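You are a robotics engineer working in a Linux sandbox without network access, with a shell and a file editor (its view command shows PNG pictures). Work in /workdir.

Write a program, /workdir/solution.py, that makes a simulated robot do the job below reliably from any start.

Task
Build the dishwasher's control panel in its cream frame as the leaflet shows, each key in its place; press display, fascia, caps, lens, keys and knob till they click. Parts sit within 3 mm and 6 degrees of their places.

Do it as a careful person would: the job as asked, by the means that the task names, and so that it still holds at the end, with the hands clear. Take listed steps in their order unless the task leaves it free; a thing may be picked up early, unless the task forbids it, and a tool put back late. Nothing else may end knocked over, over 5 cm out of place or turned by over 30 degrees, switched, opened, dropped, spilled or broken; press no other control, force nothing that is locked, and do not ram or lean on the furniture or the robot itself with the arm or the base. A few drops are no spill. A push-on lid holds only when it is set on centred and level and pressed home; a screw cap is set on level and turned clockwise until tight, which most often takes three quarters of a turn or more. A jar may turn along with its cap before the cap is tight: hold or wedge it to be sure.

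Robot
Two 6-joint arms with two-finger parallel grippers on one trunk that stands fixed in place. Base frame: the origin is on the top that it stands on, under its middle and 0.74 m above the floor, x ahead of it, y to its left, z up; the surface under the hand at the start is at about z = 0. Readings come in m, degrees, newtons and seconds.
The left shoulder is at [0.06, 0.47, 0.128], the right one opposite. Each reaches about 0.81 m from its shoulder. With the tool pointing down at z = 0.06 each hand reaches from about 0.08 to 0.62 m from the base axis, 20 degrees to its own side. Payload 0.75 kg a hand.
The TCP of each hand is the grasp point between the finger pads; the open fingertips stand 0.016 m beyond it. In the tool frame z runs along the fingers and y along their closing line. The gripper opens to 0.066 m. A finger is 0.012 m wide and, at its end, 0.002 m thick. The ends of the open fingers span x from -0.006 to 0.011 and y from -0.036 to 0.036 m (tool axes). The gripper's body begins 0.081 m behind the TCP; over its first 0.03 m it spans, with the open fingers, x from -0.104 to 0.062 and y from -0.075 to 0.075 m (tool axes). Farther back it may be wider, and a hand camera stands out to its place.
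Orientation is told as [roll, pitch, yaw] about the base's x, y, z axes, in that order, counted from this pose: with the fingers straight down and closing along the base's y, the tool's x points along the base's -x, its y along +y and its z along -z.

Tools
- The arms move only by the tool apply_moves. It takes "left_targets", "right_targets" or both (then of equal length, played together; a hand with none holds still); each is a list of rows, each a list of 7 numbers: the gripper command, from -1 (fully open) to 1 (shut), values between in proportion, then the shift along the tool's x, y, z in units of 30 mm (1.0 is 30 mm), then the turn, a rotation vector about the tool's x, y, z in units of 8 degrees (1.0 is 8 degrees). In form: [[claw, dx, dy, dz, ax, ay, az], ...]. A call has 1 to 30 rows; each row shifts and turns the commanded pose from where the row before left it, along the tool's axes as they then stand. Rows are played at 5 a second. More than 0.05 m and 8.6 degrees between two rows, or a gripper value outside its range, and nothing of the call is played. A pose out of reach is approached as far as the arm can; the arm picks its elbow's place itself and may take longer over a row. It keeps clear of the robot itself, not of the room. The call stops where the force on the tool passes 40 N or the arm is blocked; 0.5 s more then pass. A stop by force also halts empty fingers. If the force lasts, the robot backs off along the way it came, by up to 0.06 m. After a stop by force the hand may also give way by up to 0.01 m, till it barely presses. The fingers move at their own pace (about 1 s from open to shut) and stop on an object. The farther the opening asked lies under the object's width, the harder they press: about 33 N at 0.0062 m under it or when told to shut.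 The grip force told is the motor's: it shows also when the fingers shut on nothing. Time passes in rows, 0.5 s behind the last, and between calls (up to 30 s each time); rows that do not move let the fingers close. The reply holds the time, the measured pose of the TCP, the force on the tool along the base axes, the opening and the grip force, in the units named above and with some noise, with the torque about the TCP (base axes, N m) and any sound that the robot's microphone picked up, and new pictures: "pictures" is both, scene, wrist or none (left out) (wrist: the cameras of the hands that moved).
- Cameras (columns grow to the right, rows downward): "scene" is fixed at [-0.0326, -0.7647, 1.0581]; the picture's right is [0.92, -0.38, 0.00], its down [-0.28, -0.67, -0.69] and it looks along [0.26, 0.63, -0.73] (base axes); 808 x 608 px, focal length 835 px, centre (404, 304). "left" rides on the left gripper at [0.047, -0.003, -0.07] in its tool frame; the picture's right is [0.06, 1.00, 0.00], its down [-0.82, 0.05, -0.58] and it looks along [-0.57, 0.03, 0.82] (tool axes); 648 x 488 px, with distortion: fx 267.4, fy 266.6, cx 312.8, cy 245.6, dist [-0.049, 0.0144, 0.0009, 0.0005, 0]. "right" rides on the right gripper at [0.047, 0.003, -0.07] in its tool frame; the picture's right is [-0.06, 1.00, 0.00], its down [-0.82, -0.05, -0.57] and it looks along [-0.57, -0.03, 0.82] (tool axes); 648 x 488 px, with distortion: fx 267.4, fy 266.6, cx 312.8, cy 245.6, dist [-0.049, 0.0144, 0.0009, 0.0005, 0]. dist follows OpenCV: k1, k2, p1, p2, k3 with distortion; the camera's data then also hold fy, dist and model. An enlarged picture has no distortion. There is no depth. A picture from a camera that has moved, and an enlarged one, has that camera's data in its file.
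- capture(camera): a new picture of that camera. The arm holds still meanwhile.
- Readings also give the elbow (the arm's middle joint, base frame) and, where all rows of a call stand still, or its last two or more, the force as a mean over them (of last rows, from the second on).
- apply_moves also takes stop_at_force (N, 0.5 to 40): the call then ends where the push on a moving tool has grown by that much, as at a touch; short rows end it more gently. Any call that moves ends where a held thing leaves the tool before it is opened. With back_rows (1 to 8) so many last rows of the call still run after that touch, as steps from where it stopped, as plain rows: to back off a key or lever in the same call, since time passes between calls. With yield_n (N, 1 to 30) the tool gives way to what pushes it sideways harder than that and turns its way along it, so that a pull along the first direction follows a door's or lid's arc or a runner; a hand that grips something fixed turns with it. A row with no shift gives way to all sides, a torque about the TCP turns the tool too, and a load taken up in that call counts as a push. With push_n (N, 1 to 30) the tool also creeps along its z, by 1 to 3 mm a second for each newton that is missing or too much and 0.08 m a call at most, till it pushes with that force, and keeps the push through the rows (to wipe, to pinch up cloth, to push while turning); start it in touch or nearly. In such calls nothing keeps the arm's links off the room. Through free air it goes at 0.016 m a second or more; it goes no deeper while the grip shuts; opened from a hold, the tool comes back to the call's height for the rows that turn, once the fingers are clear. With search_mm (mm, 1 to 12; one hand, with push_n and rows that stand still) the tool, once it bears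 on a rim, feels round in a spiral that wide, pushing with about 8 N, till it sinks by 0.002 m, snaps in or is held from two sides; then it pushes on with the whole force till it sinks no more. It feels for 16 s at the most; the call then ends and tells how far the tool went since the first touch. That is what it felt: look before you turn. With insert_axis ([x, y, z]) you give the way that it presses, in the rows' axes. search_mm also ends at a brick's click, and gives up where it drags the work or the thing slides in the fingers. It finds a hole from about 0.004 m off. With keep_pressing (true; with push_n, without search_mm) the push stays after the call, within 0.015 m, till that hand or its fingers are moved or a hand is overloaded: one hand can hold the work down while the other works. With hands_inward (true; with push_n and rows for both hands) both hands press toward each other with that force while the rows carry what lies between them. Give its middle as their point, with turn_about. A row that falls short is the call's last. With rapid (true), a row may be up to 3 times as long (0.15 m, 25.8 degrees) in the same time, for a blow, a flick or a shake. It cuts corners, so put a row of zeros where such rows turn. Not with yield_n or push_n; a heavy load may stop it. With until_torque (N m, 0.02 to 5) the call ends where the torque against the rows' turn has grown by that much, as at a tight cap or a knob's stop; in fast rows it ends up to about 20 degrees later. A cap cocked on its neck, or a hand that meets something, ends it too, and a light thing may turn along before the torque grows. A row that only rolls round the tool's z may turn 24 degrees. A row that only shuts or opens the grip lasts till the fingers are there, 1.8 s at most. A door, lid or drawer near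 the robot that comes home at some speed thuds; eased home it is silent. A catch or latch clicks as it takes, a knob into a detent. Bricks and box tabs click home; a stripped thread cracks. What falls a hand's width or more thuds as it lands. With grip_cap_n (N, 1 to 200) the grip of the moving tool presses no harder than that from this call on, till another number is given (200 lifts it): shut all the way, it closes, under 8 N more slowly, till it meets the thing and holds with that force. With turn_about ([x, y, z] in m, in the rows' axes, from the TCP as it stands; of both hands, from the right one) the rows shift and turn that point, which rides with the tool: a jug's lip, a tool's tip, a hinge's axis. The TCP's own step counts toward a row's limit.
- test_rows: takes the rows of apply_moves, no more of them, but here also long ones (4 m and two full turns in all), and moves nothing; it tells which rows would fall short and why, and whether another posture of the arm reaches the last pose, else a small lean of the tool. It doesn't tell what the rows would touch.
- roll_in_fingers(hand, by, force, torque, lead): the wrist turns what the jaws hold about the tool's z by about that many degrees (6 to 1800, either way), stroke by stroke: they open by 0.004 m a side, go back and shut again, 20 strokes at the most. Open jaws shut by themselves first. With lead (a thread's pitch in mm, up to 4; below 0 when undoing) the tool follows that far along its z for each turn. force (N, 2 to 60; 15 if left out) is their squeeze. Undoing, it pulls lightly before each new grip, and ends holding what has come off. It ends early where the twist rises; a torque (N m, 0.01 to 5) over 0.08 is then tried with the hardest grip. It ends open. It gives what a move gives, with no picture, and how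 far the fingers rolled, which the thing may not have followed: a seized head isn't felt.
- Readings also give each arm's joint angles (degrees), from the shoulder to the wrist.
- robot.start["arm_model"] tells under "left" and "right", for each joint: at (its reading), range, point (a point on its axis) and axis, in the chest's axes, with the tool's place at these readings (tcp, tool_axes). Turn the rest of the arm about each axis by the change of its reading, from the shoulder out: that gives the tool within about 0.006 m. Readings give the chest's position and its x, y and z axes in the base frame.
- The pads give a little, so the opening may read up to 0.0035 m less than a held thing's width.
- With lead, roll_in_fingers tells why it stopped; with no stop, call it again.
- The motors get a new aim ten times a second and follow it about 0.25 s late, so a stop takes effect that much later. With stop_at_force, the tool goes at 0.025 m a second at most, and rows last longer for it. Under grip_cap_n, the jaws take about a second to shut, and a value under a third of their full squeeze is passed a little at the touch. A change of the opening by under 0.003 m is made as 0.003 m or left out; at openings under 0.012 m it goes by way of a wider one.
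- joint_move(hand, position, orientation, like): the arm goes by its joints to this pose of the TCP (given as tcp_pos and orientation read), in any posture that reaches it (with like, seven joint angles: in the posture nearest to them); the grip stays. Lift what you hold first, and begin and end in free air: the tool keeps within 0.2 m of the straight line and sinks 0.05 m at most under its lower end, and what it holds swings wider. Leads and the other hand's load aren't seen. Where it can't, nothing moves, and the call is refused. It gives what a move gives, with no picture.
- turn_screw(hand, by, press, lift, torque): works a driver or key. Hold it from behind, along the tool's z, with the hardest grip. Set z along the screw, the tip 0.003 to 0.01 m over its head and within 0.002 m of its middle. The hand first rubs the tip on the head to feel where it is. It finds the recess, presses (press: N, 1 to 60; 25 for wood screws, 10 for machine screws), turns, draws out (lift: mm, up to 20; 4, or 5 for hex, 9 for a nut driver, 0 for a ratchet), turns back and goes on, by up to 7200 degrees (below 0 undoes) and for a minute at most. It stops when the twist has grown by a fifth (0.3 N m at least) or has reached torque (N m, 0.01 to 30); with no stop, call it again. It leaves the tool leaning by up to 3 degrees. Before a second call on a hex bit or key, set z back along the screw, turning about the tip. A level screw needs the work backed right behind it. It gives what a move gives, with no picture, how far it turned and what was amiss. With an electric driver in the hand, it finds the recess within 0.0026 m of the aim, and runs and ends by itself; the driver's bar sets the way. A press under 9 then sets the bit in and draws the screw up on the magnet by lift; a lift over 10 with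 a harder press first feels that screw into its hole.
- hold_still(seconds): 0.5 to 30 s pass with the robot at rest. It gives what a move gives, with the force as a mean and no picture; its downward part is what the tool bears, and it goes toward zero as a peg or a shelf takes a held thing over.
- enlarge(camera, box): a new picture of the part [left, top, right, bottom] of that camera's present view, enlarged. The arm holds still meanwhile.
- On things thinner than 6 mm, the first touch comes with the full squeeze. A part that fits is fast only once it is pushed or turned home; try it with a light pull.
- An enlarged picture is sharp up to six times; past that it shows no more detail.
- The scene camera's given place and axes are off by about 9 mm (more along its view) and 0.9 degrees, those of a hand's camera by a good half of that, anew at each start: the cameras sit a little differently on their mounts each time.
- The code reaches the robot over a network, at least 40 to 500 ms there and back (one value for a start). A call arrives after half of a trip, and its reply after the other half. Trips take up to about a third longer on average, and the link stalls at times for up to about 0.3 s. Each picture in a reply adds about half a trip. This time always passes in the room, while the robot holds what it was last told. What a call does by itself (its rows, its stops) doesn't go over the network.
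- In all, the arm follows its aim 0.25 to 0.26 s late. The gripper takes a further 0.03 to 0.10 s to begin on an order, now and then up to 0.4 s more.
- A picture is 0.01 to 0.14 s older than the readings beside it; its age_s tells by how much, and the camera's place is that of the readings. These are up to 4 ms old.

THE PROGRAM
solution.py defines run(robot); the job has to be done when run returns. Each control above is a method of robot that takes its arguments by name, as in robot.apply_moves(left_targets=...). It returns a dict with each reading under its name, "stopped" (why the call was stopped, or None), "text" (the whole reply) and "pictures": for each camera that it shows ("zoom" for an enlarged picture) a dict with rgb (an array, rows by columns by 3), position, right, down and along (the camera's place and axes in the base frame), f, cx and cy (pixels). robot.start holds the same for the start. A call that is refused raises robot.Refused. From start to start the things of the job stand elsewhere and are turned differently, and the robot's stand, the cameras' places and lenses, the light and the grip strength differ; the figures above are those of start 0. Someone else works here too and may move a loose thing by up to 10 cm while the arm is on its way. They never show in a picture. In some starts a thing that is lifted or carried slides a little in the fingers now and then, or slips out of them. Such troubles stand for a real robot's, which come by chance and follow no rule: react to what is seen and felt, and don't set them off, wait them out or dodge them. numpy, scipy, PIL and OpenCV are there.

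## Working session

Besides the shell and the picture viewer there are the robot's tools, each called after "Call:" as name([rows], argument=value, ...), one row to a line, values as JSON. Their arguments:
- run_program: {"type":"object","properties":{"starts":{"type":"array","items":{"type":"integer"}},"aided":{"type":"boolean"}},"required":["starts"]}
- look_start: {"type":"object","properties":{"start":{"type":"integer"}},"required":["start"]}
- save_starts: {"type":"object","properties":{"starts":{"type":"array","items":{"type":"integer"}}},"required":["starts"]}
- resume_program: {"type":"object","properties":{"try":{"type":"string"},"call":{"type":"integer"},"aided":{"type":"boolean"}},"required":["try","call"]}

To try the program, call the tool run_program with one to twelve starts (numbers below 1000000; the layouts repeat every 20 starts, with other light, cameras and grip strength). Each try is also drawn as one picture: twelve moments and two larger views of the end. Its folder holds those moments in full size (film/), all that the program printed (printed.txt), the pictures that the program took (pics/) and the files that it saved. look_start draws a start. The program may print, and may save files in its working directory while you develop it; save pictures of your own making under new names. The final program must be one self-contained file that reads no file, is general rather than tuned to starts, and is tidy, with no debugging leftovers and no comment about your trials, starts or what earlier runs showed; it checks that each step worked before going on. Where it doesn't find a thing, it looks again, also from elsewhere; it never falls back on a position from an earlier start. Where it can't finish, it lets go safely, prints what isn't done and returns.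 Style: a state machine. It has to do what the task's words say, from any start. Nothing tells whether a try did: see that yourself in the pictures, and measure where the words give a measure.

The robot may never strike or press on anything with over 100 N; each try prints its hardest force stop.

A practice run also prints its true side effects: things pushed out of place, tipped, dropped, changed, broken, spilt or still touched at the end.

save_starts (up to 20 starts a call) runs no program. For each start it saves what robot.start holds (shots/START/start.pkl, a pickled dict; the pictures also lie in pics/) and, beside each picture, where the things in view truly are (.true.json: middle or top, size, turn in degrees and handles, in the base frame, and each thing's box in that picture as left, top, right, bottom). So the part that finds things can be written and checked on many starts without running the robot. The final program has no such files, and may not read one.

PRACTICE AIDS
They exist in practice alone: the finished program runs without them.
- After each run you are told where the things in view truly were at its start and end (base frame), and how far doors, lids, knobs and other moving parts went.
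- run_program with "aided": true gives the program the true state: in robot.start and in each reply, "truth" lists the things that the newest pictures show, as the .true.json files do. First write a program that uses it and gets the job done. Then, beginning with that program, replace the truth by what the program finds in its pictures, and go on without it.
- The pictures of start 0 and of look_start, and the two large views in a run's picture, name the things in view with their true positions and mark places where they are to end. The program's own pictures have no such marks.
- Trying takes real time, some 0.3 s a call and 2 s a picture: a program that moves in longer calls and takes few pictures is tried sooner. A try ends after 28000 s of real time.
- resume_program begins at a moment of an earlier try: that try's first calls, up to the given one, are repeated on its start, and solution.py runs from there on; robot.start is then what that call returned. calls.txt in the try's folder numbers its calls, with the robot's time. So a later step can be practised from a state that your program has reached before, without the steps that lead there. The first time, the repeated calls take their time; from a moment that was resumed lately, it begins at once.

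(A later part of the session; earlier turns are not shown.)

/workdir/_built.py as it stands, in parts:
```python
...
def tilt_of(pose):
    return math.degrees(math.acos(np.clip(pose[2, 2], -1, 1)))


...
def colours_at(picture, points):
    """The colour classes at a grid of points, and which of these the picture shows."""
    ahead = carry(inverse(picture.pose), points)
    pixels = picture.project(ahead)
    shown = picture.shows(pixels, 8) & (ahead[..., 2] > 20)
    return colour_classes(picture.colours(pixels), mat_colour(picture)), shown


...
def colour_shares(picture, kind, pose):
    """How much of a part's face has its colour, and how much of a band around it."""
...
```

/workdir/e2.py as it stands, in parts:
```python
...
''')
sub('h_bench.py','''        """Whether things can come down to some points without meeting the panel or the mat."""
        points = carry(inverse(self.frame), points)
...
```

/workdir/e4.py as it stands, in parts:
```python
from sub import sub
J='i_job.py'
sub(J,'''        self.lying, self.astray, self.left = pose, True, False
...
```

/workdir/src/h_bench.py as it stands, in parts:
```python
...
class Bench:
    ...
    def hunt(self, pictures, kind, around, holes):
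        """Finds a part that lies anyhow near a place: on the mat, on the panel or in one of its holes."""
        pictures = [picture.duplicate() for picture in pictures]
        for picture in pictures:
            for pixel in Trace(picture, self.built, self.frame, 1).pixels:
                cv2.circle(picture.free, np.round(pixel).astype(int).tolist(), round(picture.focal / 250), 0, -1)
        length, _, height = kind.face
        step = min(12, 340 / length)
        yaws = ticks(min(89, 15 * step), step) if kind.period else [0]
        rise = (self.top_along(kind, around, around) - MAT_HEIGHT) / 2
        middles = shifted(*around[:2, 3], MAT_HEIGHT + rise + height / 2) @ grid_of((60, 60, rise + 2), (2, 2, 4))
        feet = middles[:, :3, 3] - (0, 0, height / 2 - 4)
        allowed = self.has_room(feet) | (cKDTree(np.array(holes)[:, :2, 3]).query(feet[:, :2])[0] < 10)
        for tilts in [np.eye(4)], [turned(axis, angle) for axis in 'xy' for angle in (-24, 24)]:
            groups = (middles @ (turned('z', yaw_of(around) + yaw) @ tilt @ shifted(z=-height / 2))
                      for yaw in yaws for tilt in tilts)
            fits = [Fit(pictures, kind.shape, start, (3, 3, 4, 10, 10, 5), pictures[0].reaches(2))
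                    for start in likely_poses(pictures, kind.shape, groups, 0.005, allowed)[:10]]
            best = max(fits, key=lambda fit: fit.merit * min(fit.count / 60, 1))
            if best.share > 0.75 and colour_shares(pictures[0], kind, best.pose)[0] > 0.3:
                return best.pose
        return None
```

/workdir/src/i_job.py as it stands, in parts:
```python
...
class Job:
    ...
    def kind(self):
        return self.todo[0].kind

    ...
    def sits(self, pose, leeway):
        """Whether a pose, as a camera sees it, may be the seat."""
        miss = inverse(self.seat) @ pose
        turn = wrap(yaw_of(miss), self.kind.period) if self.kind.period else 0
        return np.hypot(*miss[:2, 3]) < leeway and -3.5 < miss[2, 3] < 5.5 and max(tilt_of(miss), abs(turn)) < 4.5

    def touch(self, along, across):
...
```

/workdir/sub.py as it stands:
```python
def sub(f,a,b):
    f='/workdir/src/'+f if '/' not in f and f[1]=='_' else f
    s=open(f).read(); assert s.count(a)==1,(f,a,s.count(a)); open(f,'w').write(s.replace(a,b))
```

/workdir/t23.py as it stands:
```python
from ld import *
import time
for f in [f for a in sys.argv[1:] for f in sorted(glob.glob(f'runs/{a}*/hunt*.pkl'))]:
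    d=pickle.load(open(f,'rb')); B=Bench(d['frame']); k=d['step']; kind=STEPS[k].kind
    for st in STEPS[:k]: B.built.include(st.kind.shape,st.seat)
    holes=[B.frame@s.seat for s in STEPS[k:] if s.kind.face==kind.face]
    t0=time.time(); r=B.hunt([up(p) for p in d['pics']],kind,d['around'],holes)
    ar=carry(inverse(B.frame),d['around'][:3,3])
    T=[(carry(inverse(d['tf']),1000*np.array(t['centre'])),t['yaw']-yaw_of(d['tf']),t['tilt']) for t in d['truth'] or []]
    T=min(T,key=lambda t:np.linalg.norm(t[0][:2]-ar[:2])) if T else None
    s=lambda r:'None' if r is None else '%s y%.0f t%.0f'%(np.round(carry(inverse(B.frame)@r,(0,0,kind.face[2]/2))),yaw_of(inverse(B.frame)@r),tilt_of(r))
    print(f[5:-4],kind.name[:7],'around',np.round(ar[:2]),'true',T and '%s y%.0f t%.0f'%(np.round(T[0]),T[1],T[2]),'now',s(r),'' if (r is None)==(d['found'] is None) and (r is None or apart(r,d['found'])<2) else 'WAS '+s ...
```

View /workdir/v/a.png

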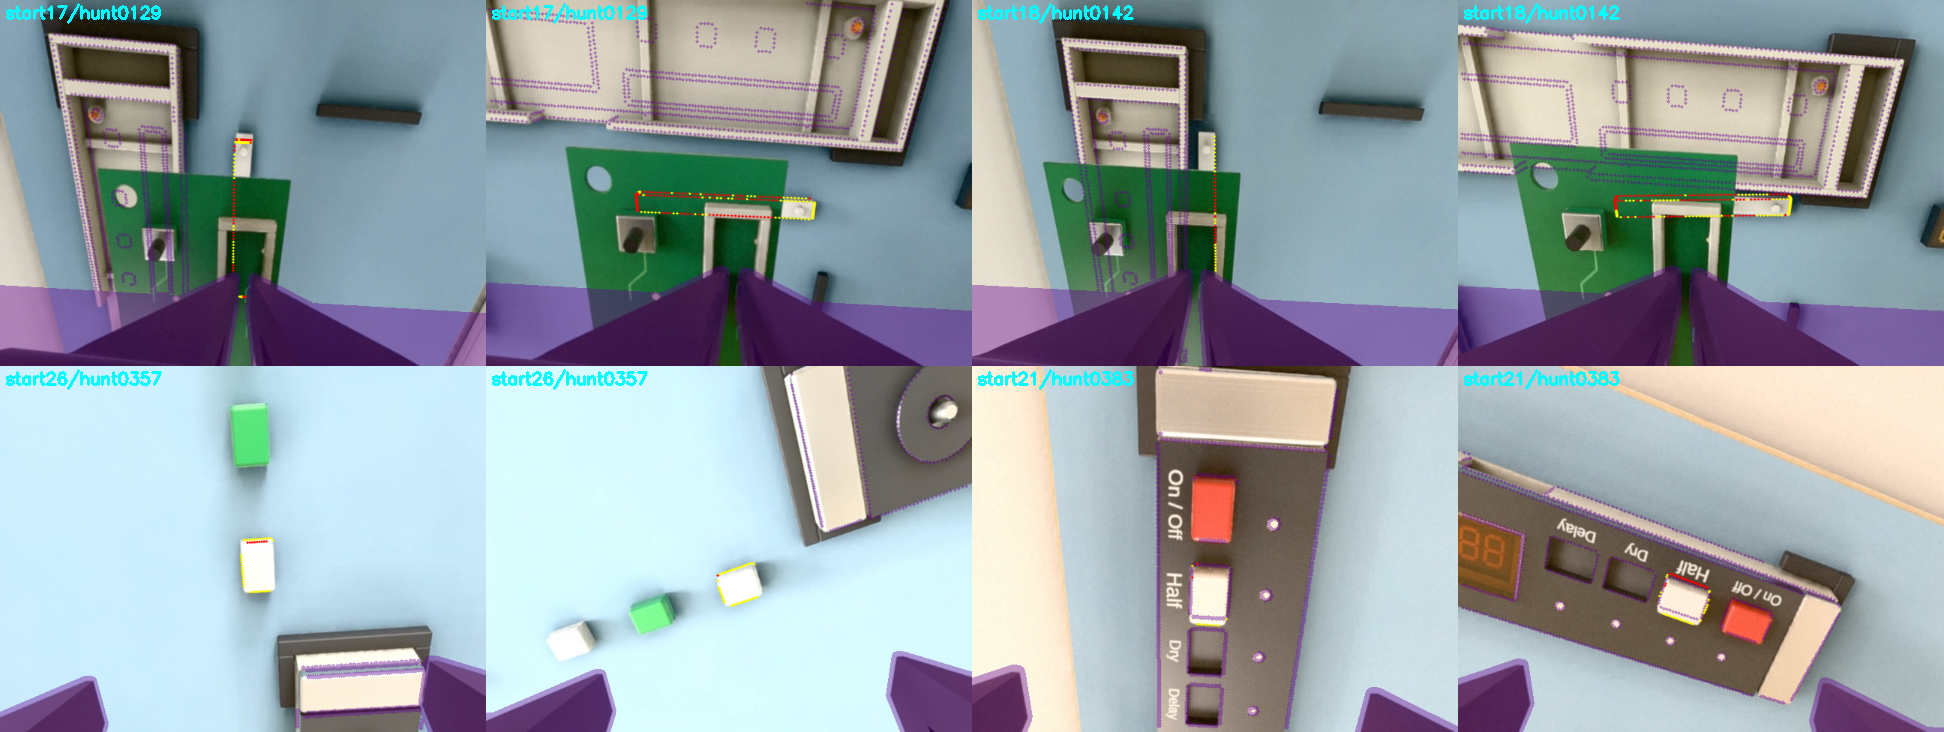

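```bash
cd /workdir && cat > e5.py <<'E'
from sub import sub
sub('h_bench.py','''        for tilts in [np.eye(4)], [turned''','''        if max(kind.face) < 40:     # small parts differ by their colour more than by their edges
            tops = feet + (0, 0, height - 4)
            for picture in pictures:
                classes, shown = colours_at(picture, tops.reshape(-1, 61, 3))
                allowed &= (classes[kind.colour] | ~shown).ravel()
        for tilts in [np.eye(4)], [turned''')
sub('h_bench.py','''            best = max(fits, key=lambda fit: fit.merit * min(fit.count / 60, 1))
            if best.share > 0.75 and colour_shares(pictures[0], kind, best.pose)[0] > 0.3:
                return best.pose
''','''            fits = [fit for fit in fits if fit.share > 0.75 and fit.count > 40
                    and colour_shares(pictures[0], kind, fit.pose)[0] > 0.3]
            if fits:
                return max(fits, key=lambda fit: fit.merit * min(fit.count / 60, 1)).pose
''')
sub('i_job.py','''        return np.hypot(*miss[:2, 3]) < leeway and -3.5 < miss[2, 3] < 5.5 and max(tilt_of(miss), abs(turn)) < 4.5
''','''        straight = max(tilt_of(miss), abs(turn)) < max(4.5, 250 / max(self.kind.face))
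        return straight and np.hypot(*miss[:2, 3]) < leeway and -3.5 < miss[2, 3] < 5.5
''')
E
python3 e5.py; python3 t23.py 021_start2[0167] 020_start19| grep -v "light g"
```

```text
021_start20/hunt0186 fascia around [-1.  0.] true [ 0.  0. 28.] y-0 t0 now [-3. -2. 26.] y-0 t0  5s
021_start20/hunt0217 fascia around [68. 80.] true [68. 80. 14.] y-0 t10 now [69. 79. 12.] y-0 t10  3s
021_start20/hunt0516 option  around [300. 206.] true [206.  45.   7.] y1 t0 now None  6s
021_start20/hunt0525 option  around [284. 206.] true [206.  45.   7.] y1 t0 now None  6s
021_start21/hunt0383 option  around [-88. -10.] true [-88.  -9.  33.] y-0 t0 now [-88.  -9.  34.] y-1 t4 WAS [-151.   16.   30.] y88 t11 2s
021_start21/hunt0398 option  around [-153.   16.] true [-88.  -8.  33.] y-0 t0 now [-88.  -9.  34.] y179 t2 WAS None 2s
021_start21/hunt0484 option  around [299. 207.] true [-62.  -8.  32.] y-0 t0 now None  7s
021_start21/hunt0493 option  around [284. 205.] true [-62.  -8.  32.] y-0 t0 now None  7s
021_start21/hunt0502 option  around [187. 187.] true [-62.  -8.  32.] y-0 t0 now None  7s
021_start21/hunt0508 option  around [145. -41.] true [-62.  -9.  32.] y-0 t0 now None  10s
021_start21/hunt0514 option  around [145. -40.] true [-62.  -9.  32.] y-0 t0 now None  10s
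021_start21/hunt0520 option  around [145. -41.] true [-62.  -9.  32.] y-0 t0 now None WAS [150. -20.  36.] y-88 t34 10s
021_start21/hunt0528 option  around [146. -19.] true [-62.  -9.  32.] y-0 t0 now None  9s
021_start21/hunt0534 option  around [145. -41.] true [-62.  -9.  32.] y-0 t0 now None  10s
021_start26/hunt0357 option  around [200.  45.] true [205.  45.   7.] y-0 t0 now [165.  22.  24.] y-89 t2 WAS None 2s
021_start26/hunt0454 option  around [296. 205.] true [205.  45.   7.] y-0 t0 now [235. 257.  30.] y2 t35 WAS None 6s
021_start26/hunt0463 option  around [280. 204.] true [205.  45.   7.] y-0 t0 now None  6s
021_start26/hunt0472 option  around [286. 218.] true [205.  45.   7.] y-0 t0 now None  6s
021_start27/hunt0361 option  around [77. 64.] true [ 74. 126.   7.] y-11 t0 now [ 73. 126.   8.] y-11 t2  2s
020_start19/hunt0059 circuit around [-175.  118.] true [-216.  115.   28.] y2 t0 now [-216.  116.    9.] y2 t0  3s
020_start19/hunt0072 circuit around [-110.   90.] true [-151.   92.   26.] y2 t17 now [-151.   98.    8.] y2 t17  3s
020_start19/hunt0171 display around [-143.   54.] true [-184.   50.    6.] y-1 t0 now [-184.   51.    7.] y-1 t3  3s
```

```bash
cd /workdir && wc -l src/*.py && cat src/h_bench.py
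```

```text
   97 src/a_head.py
  298 src/b_vision.py
  194 src/c_models.py
   44 src/d_chain.py
  271 src/e_arm.py
   78 src/f_calibration.py
   97 src/g_finding.py
  118 src/h_bench.py
  519 src/i_job.py
 1716 total


# ---------------------------------------------------------------- the work place

FRAME_DOUBT = np.diag(np.square([2, 2, 1.5, 0.5, 0.5, 0.5]))


class Bench:
    """What is known of the frame, of what is built in it, and of the mat around it."""

    def __init__(self, site):
        self.site = site            # where the frame was first seen, with y away from the robot
        self.frame = site           # its pose, as last seen by the working arm
        self.doubt = FRAME_DOUBT
        self.built = Shape().include(FRAME.shape)
        self.lookouts = []          # pictures of the mat, the newest last
        self.ruled_out = []         # kinds, with the places where they turned out not to be

    def side_of(self, arm):
        """-1 or 1: at which end of the frame an arm stands."""
        return np.sign(carry(inverse(self.site), arm.shoulder)[0])

    # ---- the panel

    def see_frame(self, picture, blockers=()):
        """Sees anew where the frame is; tells whether the picture shows that."""
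        doubt = self.doubt + np.diag(np.square([0.5, 0.5, 0.5, 0.15, 0.15, 0.15]))
        fit = Fit([picture], self.built, self.frame, doubt, picture.reaches(2.5), blockers)
        if fit.share < 0.65 and fit.count > 100:
            groups = [self.frame @ turned('z', yaw) @ grid_of((24, 24), 1) for yaw in ticks(5, 0.5)]
            fit = best_fit(picture, self.built, groups, FRAME_DOUBT, blockers)
        seen = fit.share > 0.65 and fit.count > 100
        if seen:
            self.frame, self.doubt = fit.pose, fit.covariance
        return seen

    def in_frame(self, points):
        return (np.abs(carry(inverse(self.frame), points)[..., :2]) < (178, 36)).all(-1)

    def has_room(self, points):
        """To which points things can come down without meeting the panel or the mat."""
        points = carry(inverse(self.frame), points)
        return (points[:, 2] > -1) & ~self.built.hides(points, np.array([0, 0, 1e5]), 0.7)

    def top_along(self, kind, start, goal):
        """The height of the highest thing that a part may meet between two places."""
        tops = np.vstack([self.built.rows[:, :3]] + [(x, y, top) for x, y, _, _, top in self.built.drums])
        tops = carry(self.frame, tops)
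        height = MAT_HEIGHT + 20
        for share in np.linspace(0, 1, 40):
            local = carry(inverse(rigid(goal[:3, :3], (start + share * (goal - start))[:3, 3])), tops)
            near = (np.abs(local[:, :2]) < np.array(kind.face[:2]) / 2 + (20, 25)).all(1)
            height = tops[near, 2].max(initial=height)
        return height

    # ---- the mat

    def spot(self, kind, seat, several):
        """Where the lookouts show a part of a kind, of several the nearest to a seat; None if nowhere."""
        seen = [(merit, pose) for picture in self.lookouts for merit, pose in sightings(picture, kind, self.in_frame)
                if not any(other is kind and apart(pose, place) < 14 for other, place in self.ruled_out)]
        best = max([merit for merit, _ in seen], default=0)
        least = max(best - 0.15 * several, 0.55)
        good = [pose for merit, pose in sorted(seen, key=lambda pair: -pair[0]) if merit >= least]
        nearest = min(good, key=lambda pose: apart(pose, seat), default=None)
        return next((pose for pose in good if apart(pose, nearest) < max(kind.face[:2]) / 2), None)

    def forget(self, kind, pose):
        """Paints a part that has been taken away out of the lookouts."""
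        corners = kind.corners(pose, 5)
        corners = np.vstack([corners, corners + (0, 0, 40 * (kind is BOARD))])
        for picture in self.lookouts:
            ahead = carry(inverse(picture.pose), corners)
            if ahead[:, 2].min() > 20:
                outline = cv2.convexHull(picture.project(ahead).astype(np.int32))
                cv2.fillConvexPoly(picture.rgb, outline, mat_colour(picture).tolist())

    def free_places(self, kind, wanted):
        """Places where the mat is bare enough for a part and the fingers, the nearest to a wanted one first."""
        places = wanted @ grid_of((240, 120), 15)
        patch = flat_grid(kind.face[0] / 2 + 10, kind.face[1] / 2 + 18, 4).reshape(-1, 3)
        points = np.array([carry(place, patch) for place in places])
        bare = np.zeros(points.shape[:2], bool)
        for picture in self.lookouts:
            classes, shown = colours_at(picture, points)
            bare[shown] = classes['blue'][shown]
        return sorted(places[bare.mean(1) > 0.98], key=lambda place: apart(place, wanted))

    # ---- a part that has gone astray

    def hunt(self, pictures, kind, around, holes):
        """Finds a part that lies anyhow near a place: on the mat, on the panel or in one of its holes."""
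        pictures = [picture.duplicate() for picture in pictures]
        for picture in pictures:
            for pixel in Trace(picture, self.built, self.frame, 1).pixels:
                cv2.circle(picture.free, np.round(pixel).astype(int).tolist(), round(picture.focal / 250), 0, -1)
        length, _, height = kind.face
        step = min(12, 340 / length)
        yaws = ticks(min(89, 15 * step), step) if kind.period else [0]
        rise = (self.top_along(kind, around, around) - MAT_HEIGHT) / 2
        middles = shifted(*around[:2, 3], MAT_HEIGHT + rise + height / 2) @ grid_of((60, 60, rise + 2), (2, 2, 4))
        feet = middles[:, :3, 3] - (0, 0, height / 2 - 4)
        allowed = self.has_room(feet) | (cKDTree(np.array(holes)[:, :2, 3]).query(feet[:, :2])[0] < 10)
        if max(kind.face) < 40:     # small parts differ by their colour more than by their edges
            tops = feet + (0, 0, height - 4)
            for picture in pictures:
                classes, shown = colours_at(picture, tops.reshape(-1, 61, 3))
                allowed &= (classes[kind.colour] | ~shown).ravel()
        for tilts in [np.eye(4)], [turned(axis, angle) for axis in 'xy' for angle in (-24, 24)]:
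            groups = (middles @ (turned('z', yaw_of(around) + yaw) @ tilt @ shifted(z=-height / 2))
                      for yaw in yaws for tilt in tilts)
            fits = [Fit(pictures, kind.shape, start, (3, 3, 4, 10, 10, 5), pictures[0].reaches(2))
                    for start in likely_poses(pictures, kind.shape, groups, 0.005, allowed)[:10]]
            fits = [fit for fit in fits if fit.share > 0.75 and fit.count > 40
                    and colour_shares(pictures[0], kind, fit.pose)[0] > 0.3]
            if fits:
                return max(fits, key=lambda fit: fit.merit * min(fit.count / 60, 1)).pose
        return None
```

```bash
cd /workdir && cat src/i_job.py
```

```text
# ---------------------------------------------------------------- the job


@dataclass(frozen=True, eq=False)
class Step:
    name: str
    kind: Kind
    seat: np.ndarray    # in the frame's axes


FACE = 16.5 + FASCIA_TOP    # the height of the panel's face
STEPS = [Step('circuit board', BOARD, shifted(0, 0, 8)),
         Step('light guide', GUIDE, shifted(-75, 13, 9.5)),
         Step('display', DISPLAY, shifted(18, 2, 9.5)),
         Step('fascia', FASCIA, shifted(0, 0, FACE - FASCIA_TOP)),
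         Step('left end cap', CAP, shifted(-150, 0, 15)),
         Step('right end cap', CAP, shifted(150, 0, 15)),
         Step('lens', LENS, shifted(18, 2, 25)),
         Step('On/Off key', POWER_KEY, shifted(KEY_PLACES[0], KEY_ROW, 25)),
         Step('Half key', OPTION_KEY, shifted(KEY_PLACES[1], KEY_ROW, 25)),
         Step('Dry key', OPTION_KEY, shifted(KEY_PLACES[2], KEY_ROW, 25)),
         Step('Delay key', OPTION_KEY, shifted(KEY_PLACES[3], KEY_ROW, 25)),
         Step('Start key', START_KEY, shifted(KEY_PLACES[4], KEY_ROW, 25)),
         Step('dial ring', RING, shifted(SHAFT, 0, FACE)),
         Step('knob', KNOB, shifted(SHAFT, 0, 39))]
PATIENCE = 8    # how often one step may go wrong
LANE = 64       # parts pass along the frame this far from its middle
HOLD_DOUBT = np.diag(np.square([0.8, 0.3, 0.6, 0.6, 0.5, 0.5]))


@dataclass(frozen=True, eq=False)
class Grip:
    """A way to hold a part, in the part's axes."""
    spot: tuple         # the middle between the fingertips
    width: float        # of the part there
    room: float         # beside each finger before they shut
    turn: np.ndarray    # of the hand

    @property
    def pose(self):
        return shifted(*self.spot) @ shifted(z=5 * abs(self.turn[2, 0])) @ self.turn

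    def fingers(self):
        """Points in the space that the fingers need."""
        points = [(x, side * (self.width / 2 + y), -z) for x in (-5, 5) for side in (-1, 1) for z in (0, 5, 10, 20)
                  for y in np.linspace(1, self.room + 1.2 + 0.47 * z, 6)]
        return carry(self.pose, points)


def holds_for(kind):
    """Where to hold a part, its width there and the room for the fingers; the best first."""
    length, width, _ = kind.face
    aside = min(length / 5, 12) if kind.period else 0
    holds = [((0, 0, kind.tips), width, 8), ((0, 0, kind.tips), width, 4)]
    if kind is BOARD:
        return holds + [((6, 2, 2.3), 27.1, 5)]     # by the display's socket
    return holds + [((x, 0, kind.tips + rise), width, room)
                    for rise, room in ((0, 3), (2.5, 4), (2.5, 2)) for x in (aside, -aside, 0)]


class Job:
    """The state machine: each state is a method that returns the name of the next."""

    def __init__(self, robot):
        self.start = robot.start
        self.arms = [Arm(robot, 'left'), Arm(robot, 'right')]
        self.arm = self.arms[0]     # the one at work; the other is parked
        self.bench = None
        self.todo = list(STEPS)
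        self.troubles = 0           # in the present step
        self.fumbles = 0            # grips that have failed in it
        self.lying = None           # the part's pose, where it was last known to be
        self.astray = False         # whether it may lie other than flat on the mat
        self.eye = None             # from where it was seen there
        self.grip = None
        self.relay = False          # whether it must be set down on its way
        self.held = None            # its pose in the fingers
        self.held_doubt = None
        self.left = False           # whether it was left at its seat and may still be there
        self.pressed = False        # whether it has been pressed there

    def run(self):
        state = 'survey'
        while state != 'end':
            try:
                state = getattr(self, state)()
            except Trouble as trouble:
                print(f'{self.todo[0].name if self.todo else "parking"}: {trouble}')
                self.troubles += 1
                if state in ('give_up', 'park'):
                    state = 'park' if self.troubles < PATIENCE + 4 else 'end'
                elif self.troubles > PATIENCE:
                    state = 'give_up'
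                else:
                    state = 'survey' if state == 'survey' else trouble.remedy
        print('Not done: ' + ', '.join(step.name for step in self.todo) if self.todo else 'The panel is built.')

    @property
    def kind(self):
        return self.todo[0].kind

    @property
    def seat(self):
        return self.bench.frame @ self.todo[0].seat

    def use(self, arm):
        if arm is not self.arm:
            self.arm.park()
            self.arm = arm
            if self.bench:
                self.bench.doubt = FRAME_DOUBT
        return arm

    # ---- the survey

    def survey(self):
        """Finds the frame, calibrates both arms on it and looks over the mat."""
        self.bench = Bench(self.find_frame())
        for arm in sorted(self.arms, key=lambda arm: arm is self.arm):
            arm.park()
        pins = sum(self.calibrate(arm) for arm in self.arms[::-1])
        self.bench.frame = self.bench.site @ turned('z', 0 if pins >= 0 else 180)
        self.troubles = 0
        return 'find'

    def first_looks(self):
        if not self.troubles:
            yield from (arm.placed(self.start['pictures'][arm.side]) for arm in self.arms)
        for arm in self.arms:
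            arm.park()
        for x, y in (280, 100), (280, -100), (400, 100), (400, -100), (200, 250), (200, -250):
            yield self.use(self.arms[y < 0]).look_from(hand(x, y, 220 - 10 * self.troubles, 0))

    def find_frame(self):
        for picture in self.first_looks():
            for _, guess in sightings(picture, FRAME)[:2]:
                fit = fit_frame(picture, guess)
                if fit and fit.count > 400:
                    return planar(*fit.pose[:2, 3], MAT_HEIGHT, wrap(yaw_of(fit.pose) + 90, 180) - 90)
        raise Trouble('the frame is nowhere to be seen')

    def calibrate(self, arm):
        site, side = self.bench.site, self.bench.side_of(arm)
        calibration, inward = Calibration(self.use(arm), site), 90 + 90 * side
        overviews = [(60, 20, 140, 90, -8), (20, 40, 170, 90, -8), (100, 50, 150, 90, -12)]
        details = [(150, 10, 60, 90, -10), (90, 0, 90, inward, 0), (10, 0, 70, inward, 10),
                   (60, 0, 100, 90 - 80 * side, -10), (30, 20, 55, 90, 0), (110, 20, 120, 90, 0),
                   (80, 0, 70, inward, 5)]
        for views, enough in (overviews, 1), (details, 6):
            for along, *view in views:
                if len(calibration.views) < enough:
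                    calibration.add(arm.look_from(site @ hand(side * along, *view)))
        if len(calibration.views) < 4 or calibration.tips is None:
            raise Trouble(f'the {arm.side} camera cannot make out the frame and the fingers')
        self.look_round(arm)
        return calibration.pins

    def look_round(self, arm):
        bench, heading = self.bench, 90 + 20 * ((self.troubles + 1) % 3 - 1)
        for along, across in (60, 20), (60, 150), (280, 150), (280, 20):
            view = bench.site @ hand(bench.side_of(arm) * along, across, 180, heading)
            bench.lookouts.append(self.use(arm).look_from(view))

    # ---- finding the part

    def find(self):
        place = self.bench.spot(self.kind, self.seat, any(step.kind is self.kind for step in self.todo[1:]))
        if place is None:
            remedy = 'search' if self.lying is None or self.troubles % 2 else 'look_near'
            raise Trouble('the part is not in sight', remedy)
        self.lying, self.astray = self.facing_like_seat(place), False
        return 'approach'

    def search(self):
        """Looks over the whole mat anew."""
        self.bench.lookouts, self.bench.ruled_out = [], []
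        for arm in sorted(self.arms, key=lambda arm: arm is not self.arm):
            self.look_round(arm)
        return 'find'

    def look_near(self):
        """Looks from two sides at the place where the part was last known to be."""
        bench, kind = self.bench, self.kind
        nearest = min(self.arms, key=lambda arm: np.linalg.norm(arm.shoulder - self.lying[:3, 3]))
        arm = self.use(self.arm if self.left else nearest)
        around = at_height(levelled(self.lying), MAT_HEIGHT)
        pictures = []
        for heading in 90 + 90 * bench.side_of(arm), 90 - 15 * bench.side_of(arm) * (self.troubles % 3):
            above = planar(*around[:3, 3], yaw_of(bench.site) + heading) @ hand(-20, 0, 150, 0)
            bench.lookouts.append(arm.look_from(above))
            pictures.append(arm.enlarge(kind.corners(shifted(z=15) @ around, 55)))
        bench.see_frame(bench.lookouts[-1], [(kind.shape, self.seat)] * self.left)
        holes = [bench.frame @ step.seat for step in self.todo if step.kind.face == kind.face]
        pose = bench.hunt(pictures, kind, around, holes)
        if self.left and (pose is None or (self.sits(pose, 4) and not self.pressed)):
            return 'press' if kind.press else 'feel'
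        if pose is None:
            return 'find'
        self.lying, self.astray = pose, True
        self.left &= apart(pose, self.seat) < 25
        return 'approach'

    def facing_like_seat(self, pose):
        turn = wrap(yaw_of(pose) - yaw_of(self.seat), 180) if self.kind.period else 0
        return planar(*pose[:3, 3], yaw_of(self.seat) + turn)

    # ---- picking it up

    def stances(self, *places):
        """Arms, with turns of the hand in the part's axes, that can hold it at all places; the most natural first."""
        spare = (180,) if self.kind.period else (180, 45, -45, 90, -90)
        for swing, lean in itertools.product((0,) + spare, (0, 10, 20, -15)):
            for arm in sorted(self.arms, key=lambda arm: np.linalg.norm(arm.shoulder - places[0][:3, 3])):
                inward = 180 * (carry(inverse(self.bench.frame), arm.shoulder)[0] > 0)
                turn = hand(0, 0, 0, inward + swing, lean)
                if all(arm.reaches(shifted(z=lift) @ place @ turn) for place in places for lift in (5, 55)):
                    yield arm, turn

    def choose_grip(self):
        """Picks an arm and a grip, if possible for the whole way; after a fumble, another grip."""
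        holds = holds_for(self.kind)
        holds = holds[self.fumbles % len(holds):] + holds
        ways = (False, self.seat), (True, self.middle_place())
        for slack, (self.relay, goal) in itertools.product((0, 2, 5), ways):
            for (arm, turn), hold in itertools.product(self.stances(self.lying, goal), holds):
                self.grip = Grip(*hold, turn)
                if self.bench.has_room(carry(shifted(z=slack) @ self.lying, self.grip.fingers())).all():
                    return arm
        raise Trouble('the fingers cannot get at the part', 'look_near')

    def in_lane(self, along):
        return rigid(self.seat[:3, :3], carry(self.bench.site, (along, LANE, 0)))

    def middle_place(self):
        middle = np.mean([arm.shoulder for arm in self.arms], axis=0)
        return self.in_lane(carry(inverse(self.bench.site), middle)[0])

    def over_part(self, height):
        """The pose for the grip, raised till the fingertips are that far over the part."""
        return self.lying @ shifted(z=self.kind.face[2] - self.kind.tips + height) @ self.grip.pose

    def approach(self):
        """Goes over the part and sees exactly how it lies."""
        arm, kind, bench = self.use(self.choose_grip()), self.kind, self.bench
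        arm.travel(self.over_part(24), self.grip.width + 2 * self.grip.room)
        picture = arm.enlarge(kind.corners(self.lying, 15))
        step = 170 / kind.face[0]
        yaws = ticks(90 if kind.face[0] < 30 and not self.astray else 14, step) if kind.period else [0]
        yaws = np.r_[yaws, yaws + 180] if kind.period == 360 else yaws
        groups = [self.lying @ turned('z', yaw) @ grid_of((max(9, min(kind.face[0] / 5, 18)), 9), 0.8) for yaw in yaws]
        doubt = (2, 2, 2, 3, 3, 3) if self.astray else (3, 3, 1.5, 0.4, 0.4, 3)
        fit = best_fit(picture, kind.shape, groups, doubt, [(bench.built, bench.frame)] * self.astray)
        inside, around = colour_shares(picture, kind, fit.pose)
        if fit.share < 0.68 or inside < 0.3 or (around > 0.4 and not self.astray):
            bench.ruled_out.append((kind, self.lying))
            raise Trouble('the part is not where it was seen', 'look_near')
        askew = abs(wrap(yaw_of(inverse(self.lying) @ fit.pose))) > 25
        self.lying = fit.pose if self.astray else levelled(fit.pose)
        self.eye = picture.pose[:3, 3]
        return 'approach' if askew else 'grasp'

    def grasp(self):
        arm, kind, grip = self.arm, self.kind, self.grip
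        self.fumbles += 1
        arm.settle(self.over_part(6), min(grip.room / 3, 2), 1.0, 3.0)
        if kind.face[0] < 100 and not self.astray:
            self.feel_mat()
        goal = self.lying @ grip.pose
        arm.move(goal, pace=8)
        arm.settle(goal, across=1.8, turn=1.0, height=0.8, tries=4)
        if (arm.pose - goal)[2, 3] > 3.5:
            raise Trouble('something is in the way of the fingers')
        arm.grip(0)
        if not self.holds():
            raise Trouble('the fingers did not get hold of it')
        self.fumbles, self.left = self.fumbles - 1, False
        twist = twist_of(grip.pose @ inverse(arm.pose) @ self.lying)
        self.held = inverse(grip.pose) @ pose_of(twist * (1, 0, 1, 1, 1, 0))
        self.bench.forget(kind, self.lying)
        return 'set_down' if self.relay else 'bring'

    def feel_mat(self):
        """Touches the mat on both sides of the part, which tells its height better than the camera does."""
        arm, touch = self.arm, self.lying @ shifted(z=-self.grip.spot[2]) @ self.grip.pose
        arm.move(shifted(z=-3.5) @ touch, pace=6, touching=True)
        rise = (arm.pose - touch)[2, 3]
        if rise > 4.5:
            raise Trouble('something is in the way of the fingers')
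        ray = self.eye - carry(self.lying, (0, 0, self.kind.face[2]))
        self.lying = shifted(*ray * min(rise, 3) / ray[2]) @ self.lying

    def holds(self):
        return -4.5 < self.arm.opening - self.grip.width < 2.5

    def check_hold(self):
        if not self.holds():
            raise Trouble('it slipped out of the fingers')

    # ---- carrying it

    def carry_to(self, place):
        start = levelled(self.arm.pose @ self.held)
        height = max(self.bench.top_along(self.kind, start, place) + 16 - min(self.grip.spot[2], 0), start[2, 3])
        self.arm.move(*[at_height(pose, height) @ inverse(self.held) for pose in (start, place)], pace=25)
        self.check_hold()

    def let_go(self):
        arm = self.arm
        self.lying = arm.pose @ self.held
        arm.grip(self.grip.width + 5)
        self.held = None
        arm.move(shifted(z=self.kind.face[2] - self.kind.tips + 12) @ arm.pose, pace=12)

    def set_down(self):
        """Puts the part on a free place of the mat, from where a hand can take it to its seat."""
        arm, pose = self.arm, inverse(self.held)
        places = (place for place in self.bench.free_places(self.kind, self.middle_place())
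                  if arm.reaches(place @ pose, 30) and any(self.stances(place, self.seat)))
        place = next(places, None)
        if place is None:
            place = at_height(levelled(self.lying), MAT_HEIGHT)
        self.carry_to(place)
        arm.move(shifted(z=-2.5) @ place @ pose, pace=8, touching=True)
        self.let_go()
        self.lying, self.astray = at_height(levelled(self.lying), MAT_HEIGHT), False
        return 'approach'

    def bring(self):
        """Carries the part alongside the frame, looks at both, and only then takes it over its seat."""
        along, side = carry(inverse(self.bench.site), self.seat[:3, 3])[0], self.bench.side_of(self.arm)
        halts = [self.in_lane(along + side * back) for back in range(0, 120, 10)]
        self.carry_to(next((halt for halt in halts if self.arm.reaches(shifted(z=50) @ halt @ inverse(self.held))),
                           halts[-1]))
        self.held_doubt = HOLD_DOUBT * (6 if self.troubles else 1)
        if not self.measure(over_mat=True):
            raise Trouble('the frame cannot be made out')
        self.carry_to(self.seat)
        return 'align'

    def pictures_of(self, pose):
        """A wide picture, and one that is enlarged as far as the part allows."""
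        wide = self.arm.capture()
        return wide, wide if self.kind.face[0] > 90 else self.arm.enlarge(self.kind.corners(pose, 12))

    def slid_fit(self, picture, guess):
        """The best fit of a part that may have slid between the fingers."""
        shape, pitches = self.kind.shape, ticks(15, min(3, 150 / self.kind.face[0]))
        groups = [guess @ turned('y', pitch) @ grid_of((15, 0, 6), 0.6) for pitch in pitches]
        rough = best_fit(picture, shape, groups, (2.5, 0.6, 3, 1, 3, 0.7))
        return Fit([picture], shape, guess, (6, 0.6, 3, 1, 4, 0.7), picture.reaches(1), start=rough.pose)

    def measure(self, over_mat=False):
        """Sees anew how the part sits in the fingers, and the frame; tells whether that was seen too."""
        arm, kind = self.arm, self.kind
        guess = arm.pose @ self.held
        wide, close = self.pictures_of(guess)
        part = Fit([close], kind.shape, guess, self.held_doubt, close.reaches(1.5))
        if part.merit < 0.85 or part.strain > 4 or over_mat:
            slid = self.slid_fit(close, guess)
            if slid.merit > part.merit + (0.08 if part.strain < 4 else -0.05):
                if not over_mat and self.troubles < 3:     # the panel's edges are easily taken for the part's
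                    raise Trouble('it may have slid in the fingers', 'bring')
                part = slid if over_mat or part.share < 0.6 else part
        if part.share < 0.6:
            raise Trouble('the part cannot be made out in the fingers')
        self.held = inverse(arm.pose) @ part.pose
        self.held_doubt = part.covariance + np.diag(np.square([0.3, 0.1, 0.2, 0.2, 0.2, 0.2]))
        return self.bench.see_frame(wide, [(kind.shape, part.pose)])

    # ---- fitting it

    def over_seat(self, height):
        """The hand's pose for the part over its seat, a little toward the shoulder: it strays outward as it sinks."""
        inward = 0.3 * unit((self.arm.shoulder - self.seat[:3, 3])[:2])
        return shifted(*inward) @ self.seat @ shifted(z=height) @ inverse(self.held)

    def height(self):
        """How far the held part is over its seat."""
        return (inverse(self.seat) @ self.arm.pose @ self.held)[2, 3]

    def align(self):
        arm, kind = self.arm, self.kind
        clear = kind.entry + kind.brim
        self.measure()
        arm.move(self.over_seat(clear + 4), pace=10)
        self.measure()
        arm.settle(self.over_seat(clear + 2.5), 0.6, math.degrees(0.8 / kind.face[0]) + 0.03, 1.2, tries=8)
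        self.check_hold()
        if self.height() > clear + 7:
            raise Trouble('it stands on something')
        return 'insert'

    def insert(self):
        """Lowers the part; where it stands on a rim, rubs it round till it sinks."""
        arm, kind = self.arm, self.kind
        lowest = max(kind.entry - kind.tips, 1.3) if kind.press else 0
        for radius in 0, 2.5, 4.5:
            if radius:
                arm.rub(self.over_seat(self.height() - 1), radius, 5)
            if not arm.clicked:
                arm.move(self.over_seat(0), pace=3, touching=True)
            self.check_hold()
            if arm.clicked or self.height() < (kind.entry + lowest) / 2:
                self.let_go()
                return 'check'
        raise Trouble('it did not go in')

    def check(self):
        """Looks whether the part sits in its place."""
        arm, kind, bench = self.arm, self.kind, self.bench
        if arm.clicked:
            return 'advance'
        self.left, self.pressed = True, False
        arm.claw = -1.0
        arm.move(self.seat @ shifted(z=kind.face[2] + 30) @ self.grip.turn)
        wide, close = self.pictures_of(self.seat)
        seen = bench.see_frame(wide, [(kind.shape, self.seat)])
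        fit = Fit([close], kind.shape, self.seat, (0.8, 0.8, 3, 1, 1.5, 0.7), close.reaches(3),
                  [(bench.built, bench.frame)])
        if fit.share < 0.6 or not self.sits(fit.pose, 2.5 if seen else 4):
            raise Trouble('it does not seem to sit in its place', 'look_near')
        return 'press' if kind.press else 'feel'

    def sits(self, pose, leeway):
        """Whether a pose, as a camera sees it, may be the seat."""
        miss = inverse(self.seat) @ pose
        turn = wrap(yaw_of(miss), self.kind.period) if self.kind.period else 0
        straight = max(tilt_of(miss), abs(turn)) < max(4.5, 250 / max(self.kind.face))
        return straight and np.hypot(*miss[:2, 3]) < leeway and -3.5 < miss[2, 3] < 5.5

    def touch(self, along, across):
        """Sets the shut fingers on the part; gives their pose if it were home, and how much higher they are."""
        arm, turn = self.arm, self.grip.turn
        lower_edge = 5 * np.sign(round(turn[2, 0], 2))
        spot = self.seat @ shifted(along, across, self.kind.face[2]) @ turn @ shifted(x=lower_edge)
        self.pressed = True
        arm.claw = 1.0
        arm.move(shifted(z=14) @ spot)
        arm.settle(shifted(z=8) @ spot, across=1.5, turn=2, height=3)
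        arm.move(spot, pace=5, touching=True)
        for force in 8, 12, 16, 20:
            arm.push(spot, [force - 2, force, force])
            height = (arm.pose - spot)[2, 3]
            if arm.force[2] > 5.5 or -0.5 < height < 1.2:
                break
        if not -2.5 < height < 6:
            self.left = False
            raise Trouble('the fingers do not feel it in its place', 'look_near')
        return spot, height

    def feel(self):
        """Feels whether a part that does not click is down; where it is not, rubs on it."""
        arm = self.arm
        for radius in 2.5, 4.5, 0:
            down = True
            for place in self.kind.spots:
                spot, height = self.touch(*place)
                down &= height < 2.1
                if height >= 2.1 and radius:
                    arm.rub(shifted(z=height) @ spot, radius, 6)
                arm.move(shifted(z=18) @ spot, pace=12)
            if down:
                return 'advance'
        raise Trouble('it is not down in its place', 'look_near')

    def press(self):
        """Presses on the part, harder and harder, till it clicks."""
        arm, kind = self.arm, self.kind
        spot, _ = self.touch(*kind.spots[0])
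        for force in np.arange(kind.press, 54, 6):
            if arm.clicked or arm.push(spot, force - np.array([6, 4, 2, 0, 0])):
                break
        arm.move(spot, shifted(z=20) @ spot, pace=20)
        if not arm.clicked:
            raise Trouble('it did not click', 'look_near')
        return 'advance'

    def advance(self):
        step = self.todo.pop(0)
        self.bench.built.include(step.kind.shape, step.seat)
        self.bench.ruled_out = []
        self.troubles = self.fumbles = 0
        self.lying, self.left, self.arm.clicked = None, False, False
        return 'find' if self.todo else 'park'

    # ---- when things go wrong

    def recover(self):
        arm = self.arm
        if self.held is not None and arm.clicked:
            self.let_go()
        if arm.clicked:
            return 'advance'
        if self.held is not None and self.holds():
            return 'set_down' if self.relay or self.troubles % 2 == 0 else 'bring'
        dropped, self.held = self.held, None
        arm.release()
        if dropped is not None:
            self.lying = arm.pose @ dropped
            if apart(self.lying, self.seat) < 25:
                arm.travel(at_height(self.seat @ self.grip.turn, TRAVEL))
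                return 'check'
        return 'find' if self.lying is None else 'look_near'

    def give_up(self):
        if self.held is not None and self.holds():
            self.set_down()
        return 'park'

    def park(self):
        self.arm.release()
        self.arm.park()
        return 'end'


def run(robot):
    Job(robot).run()
```

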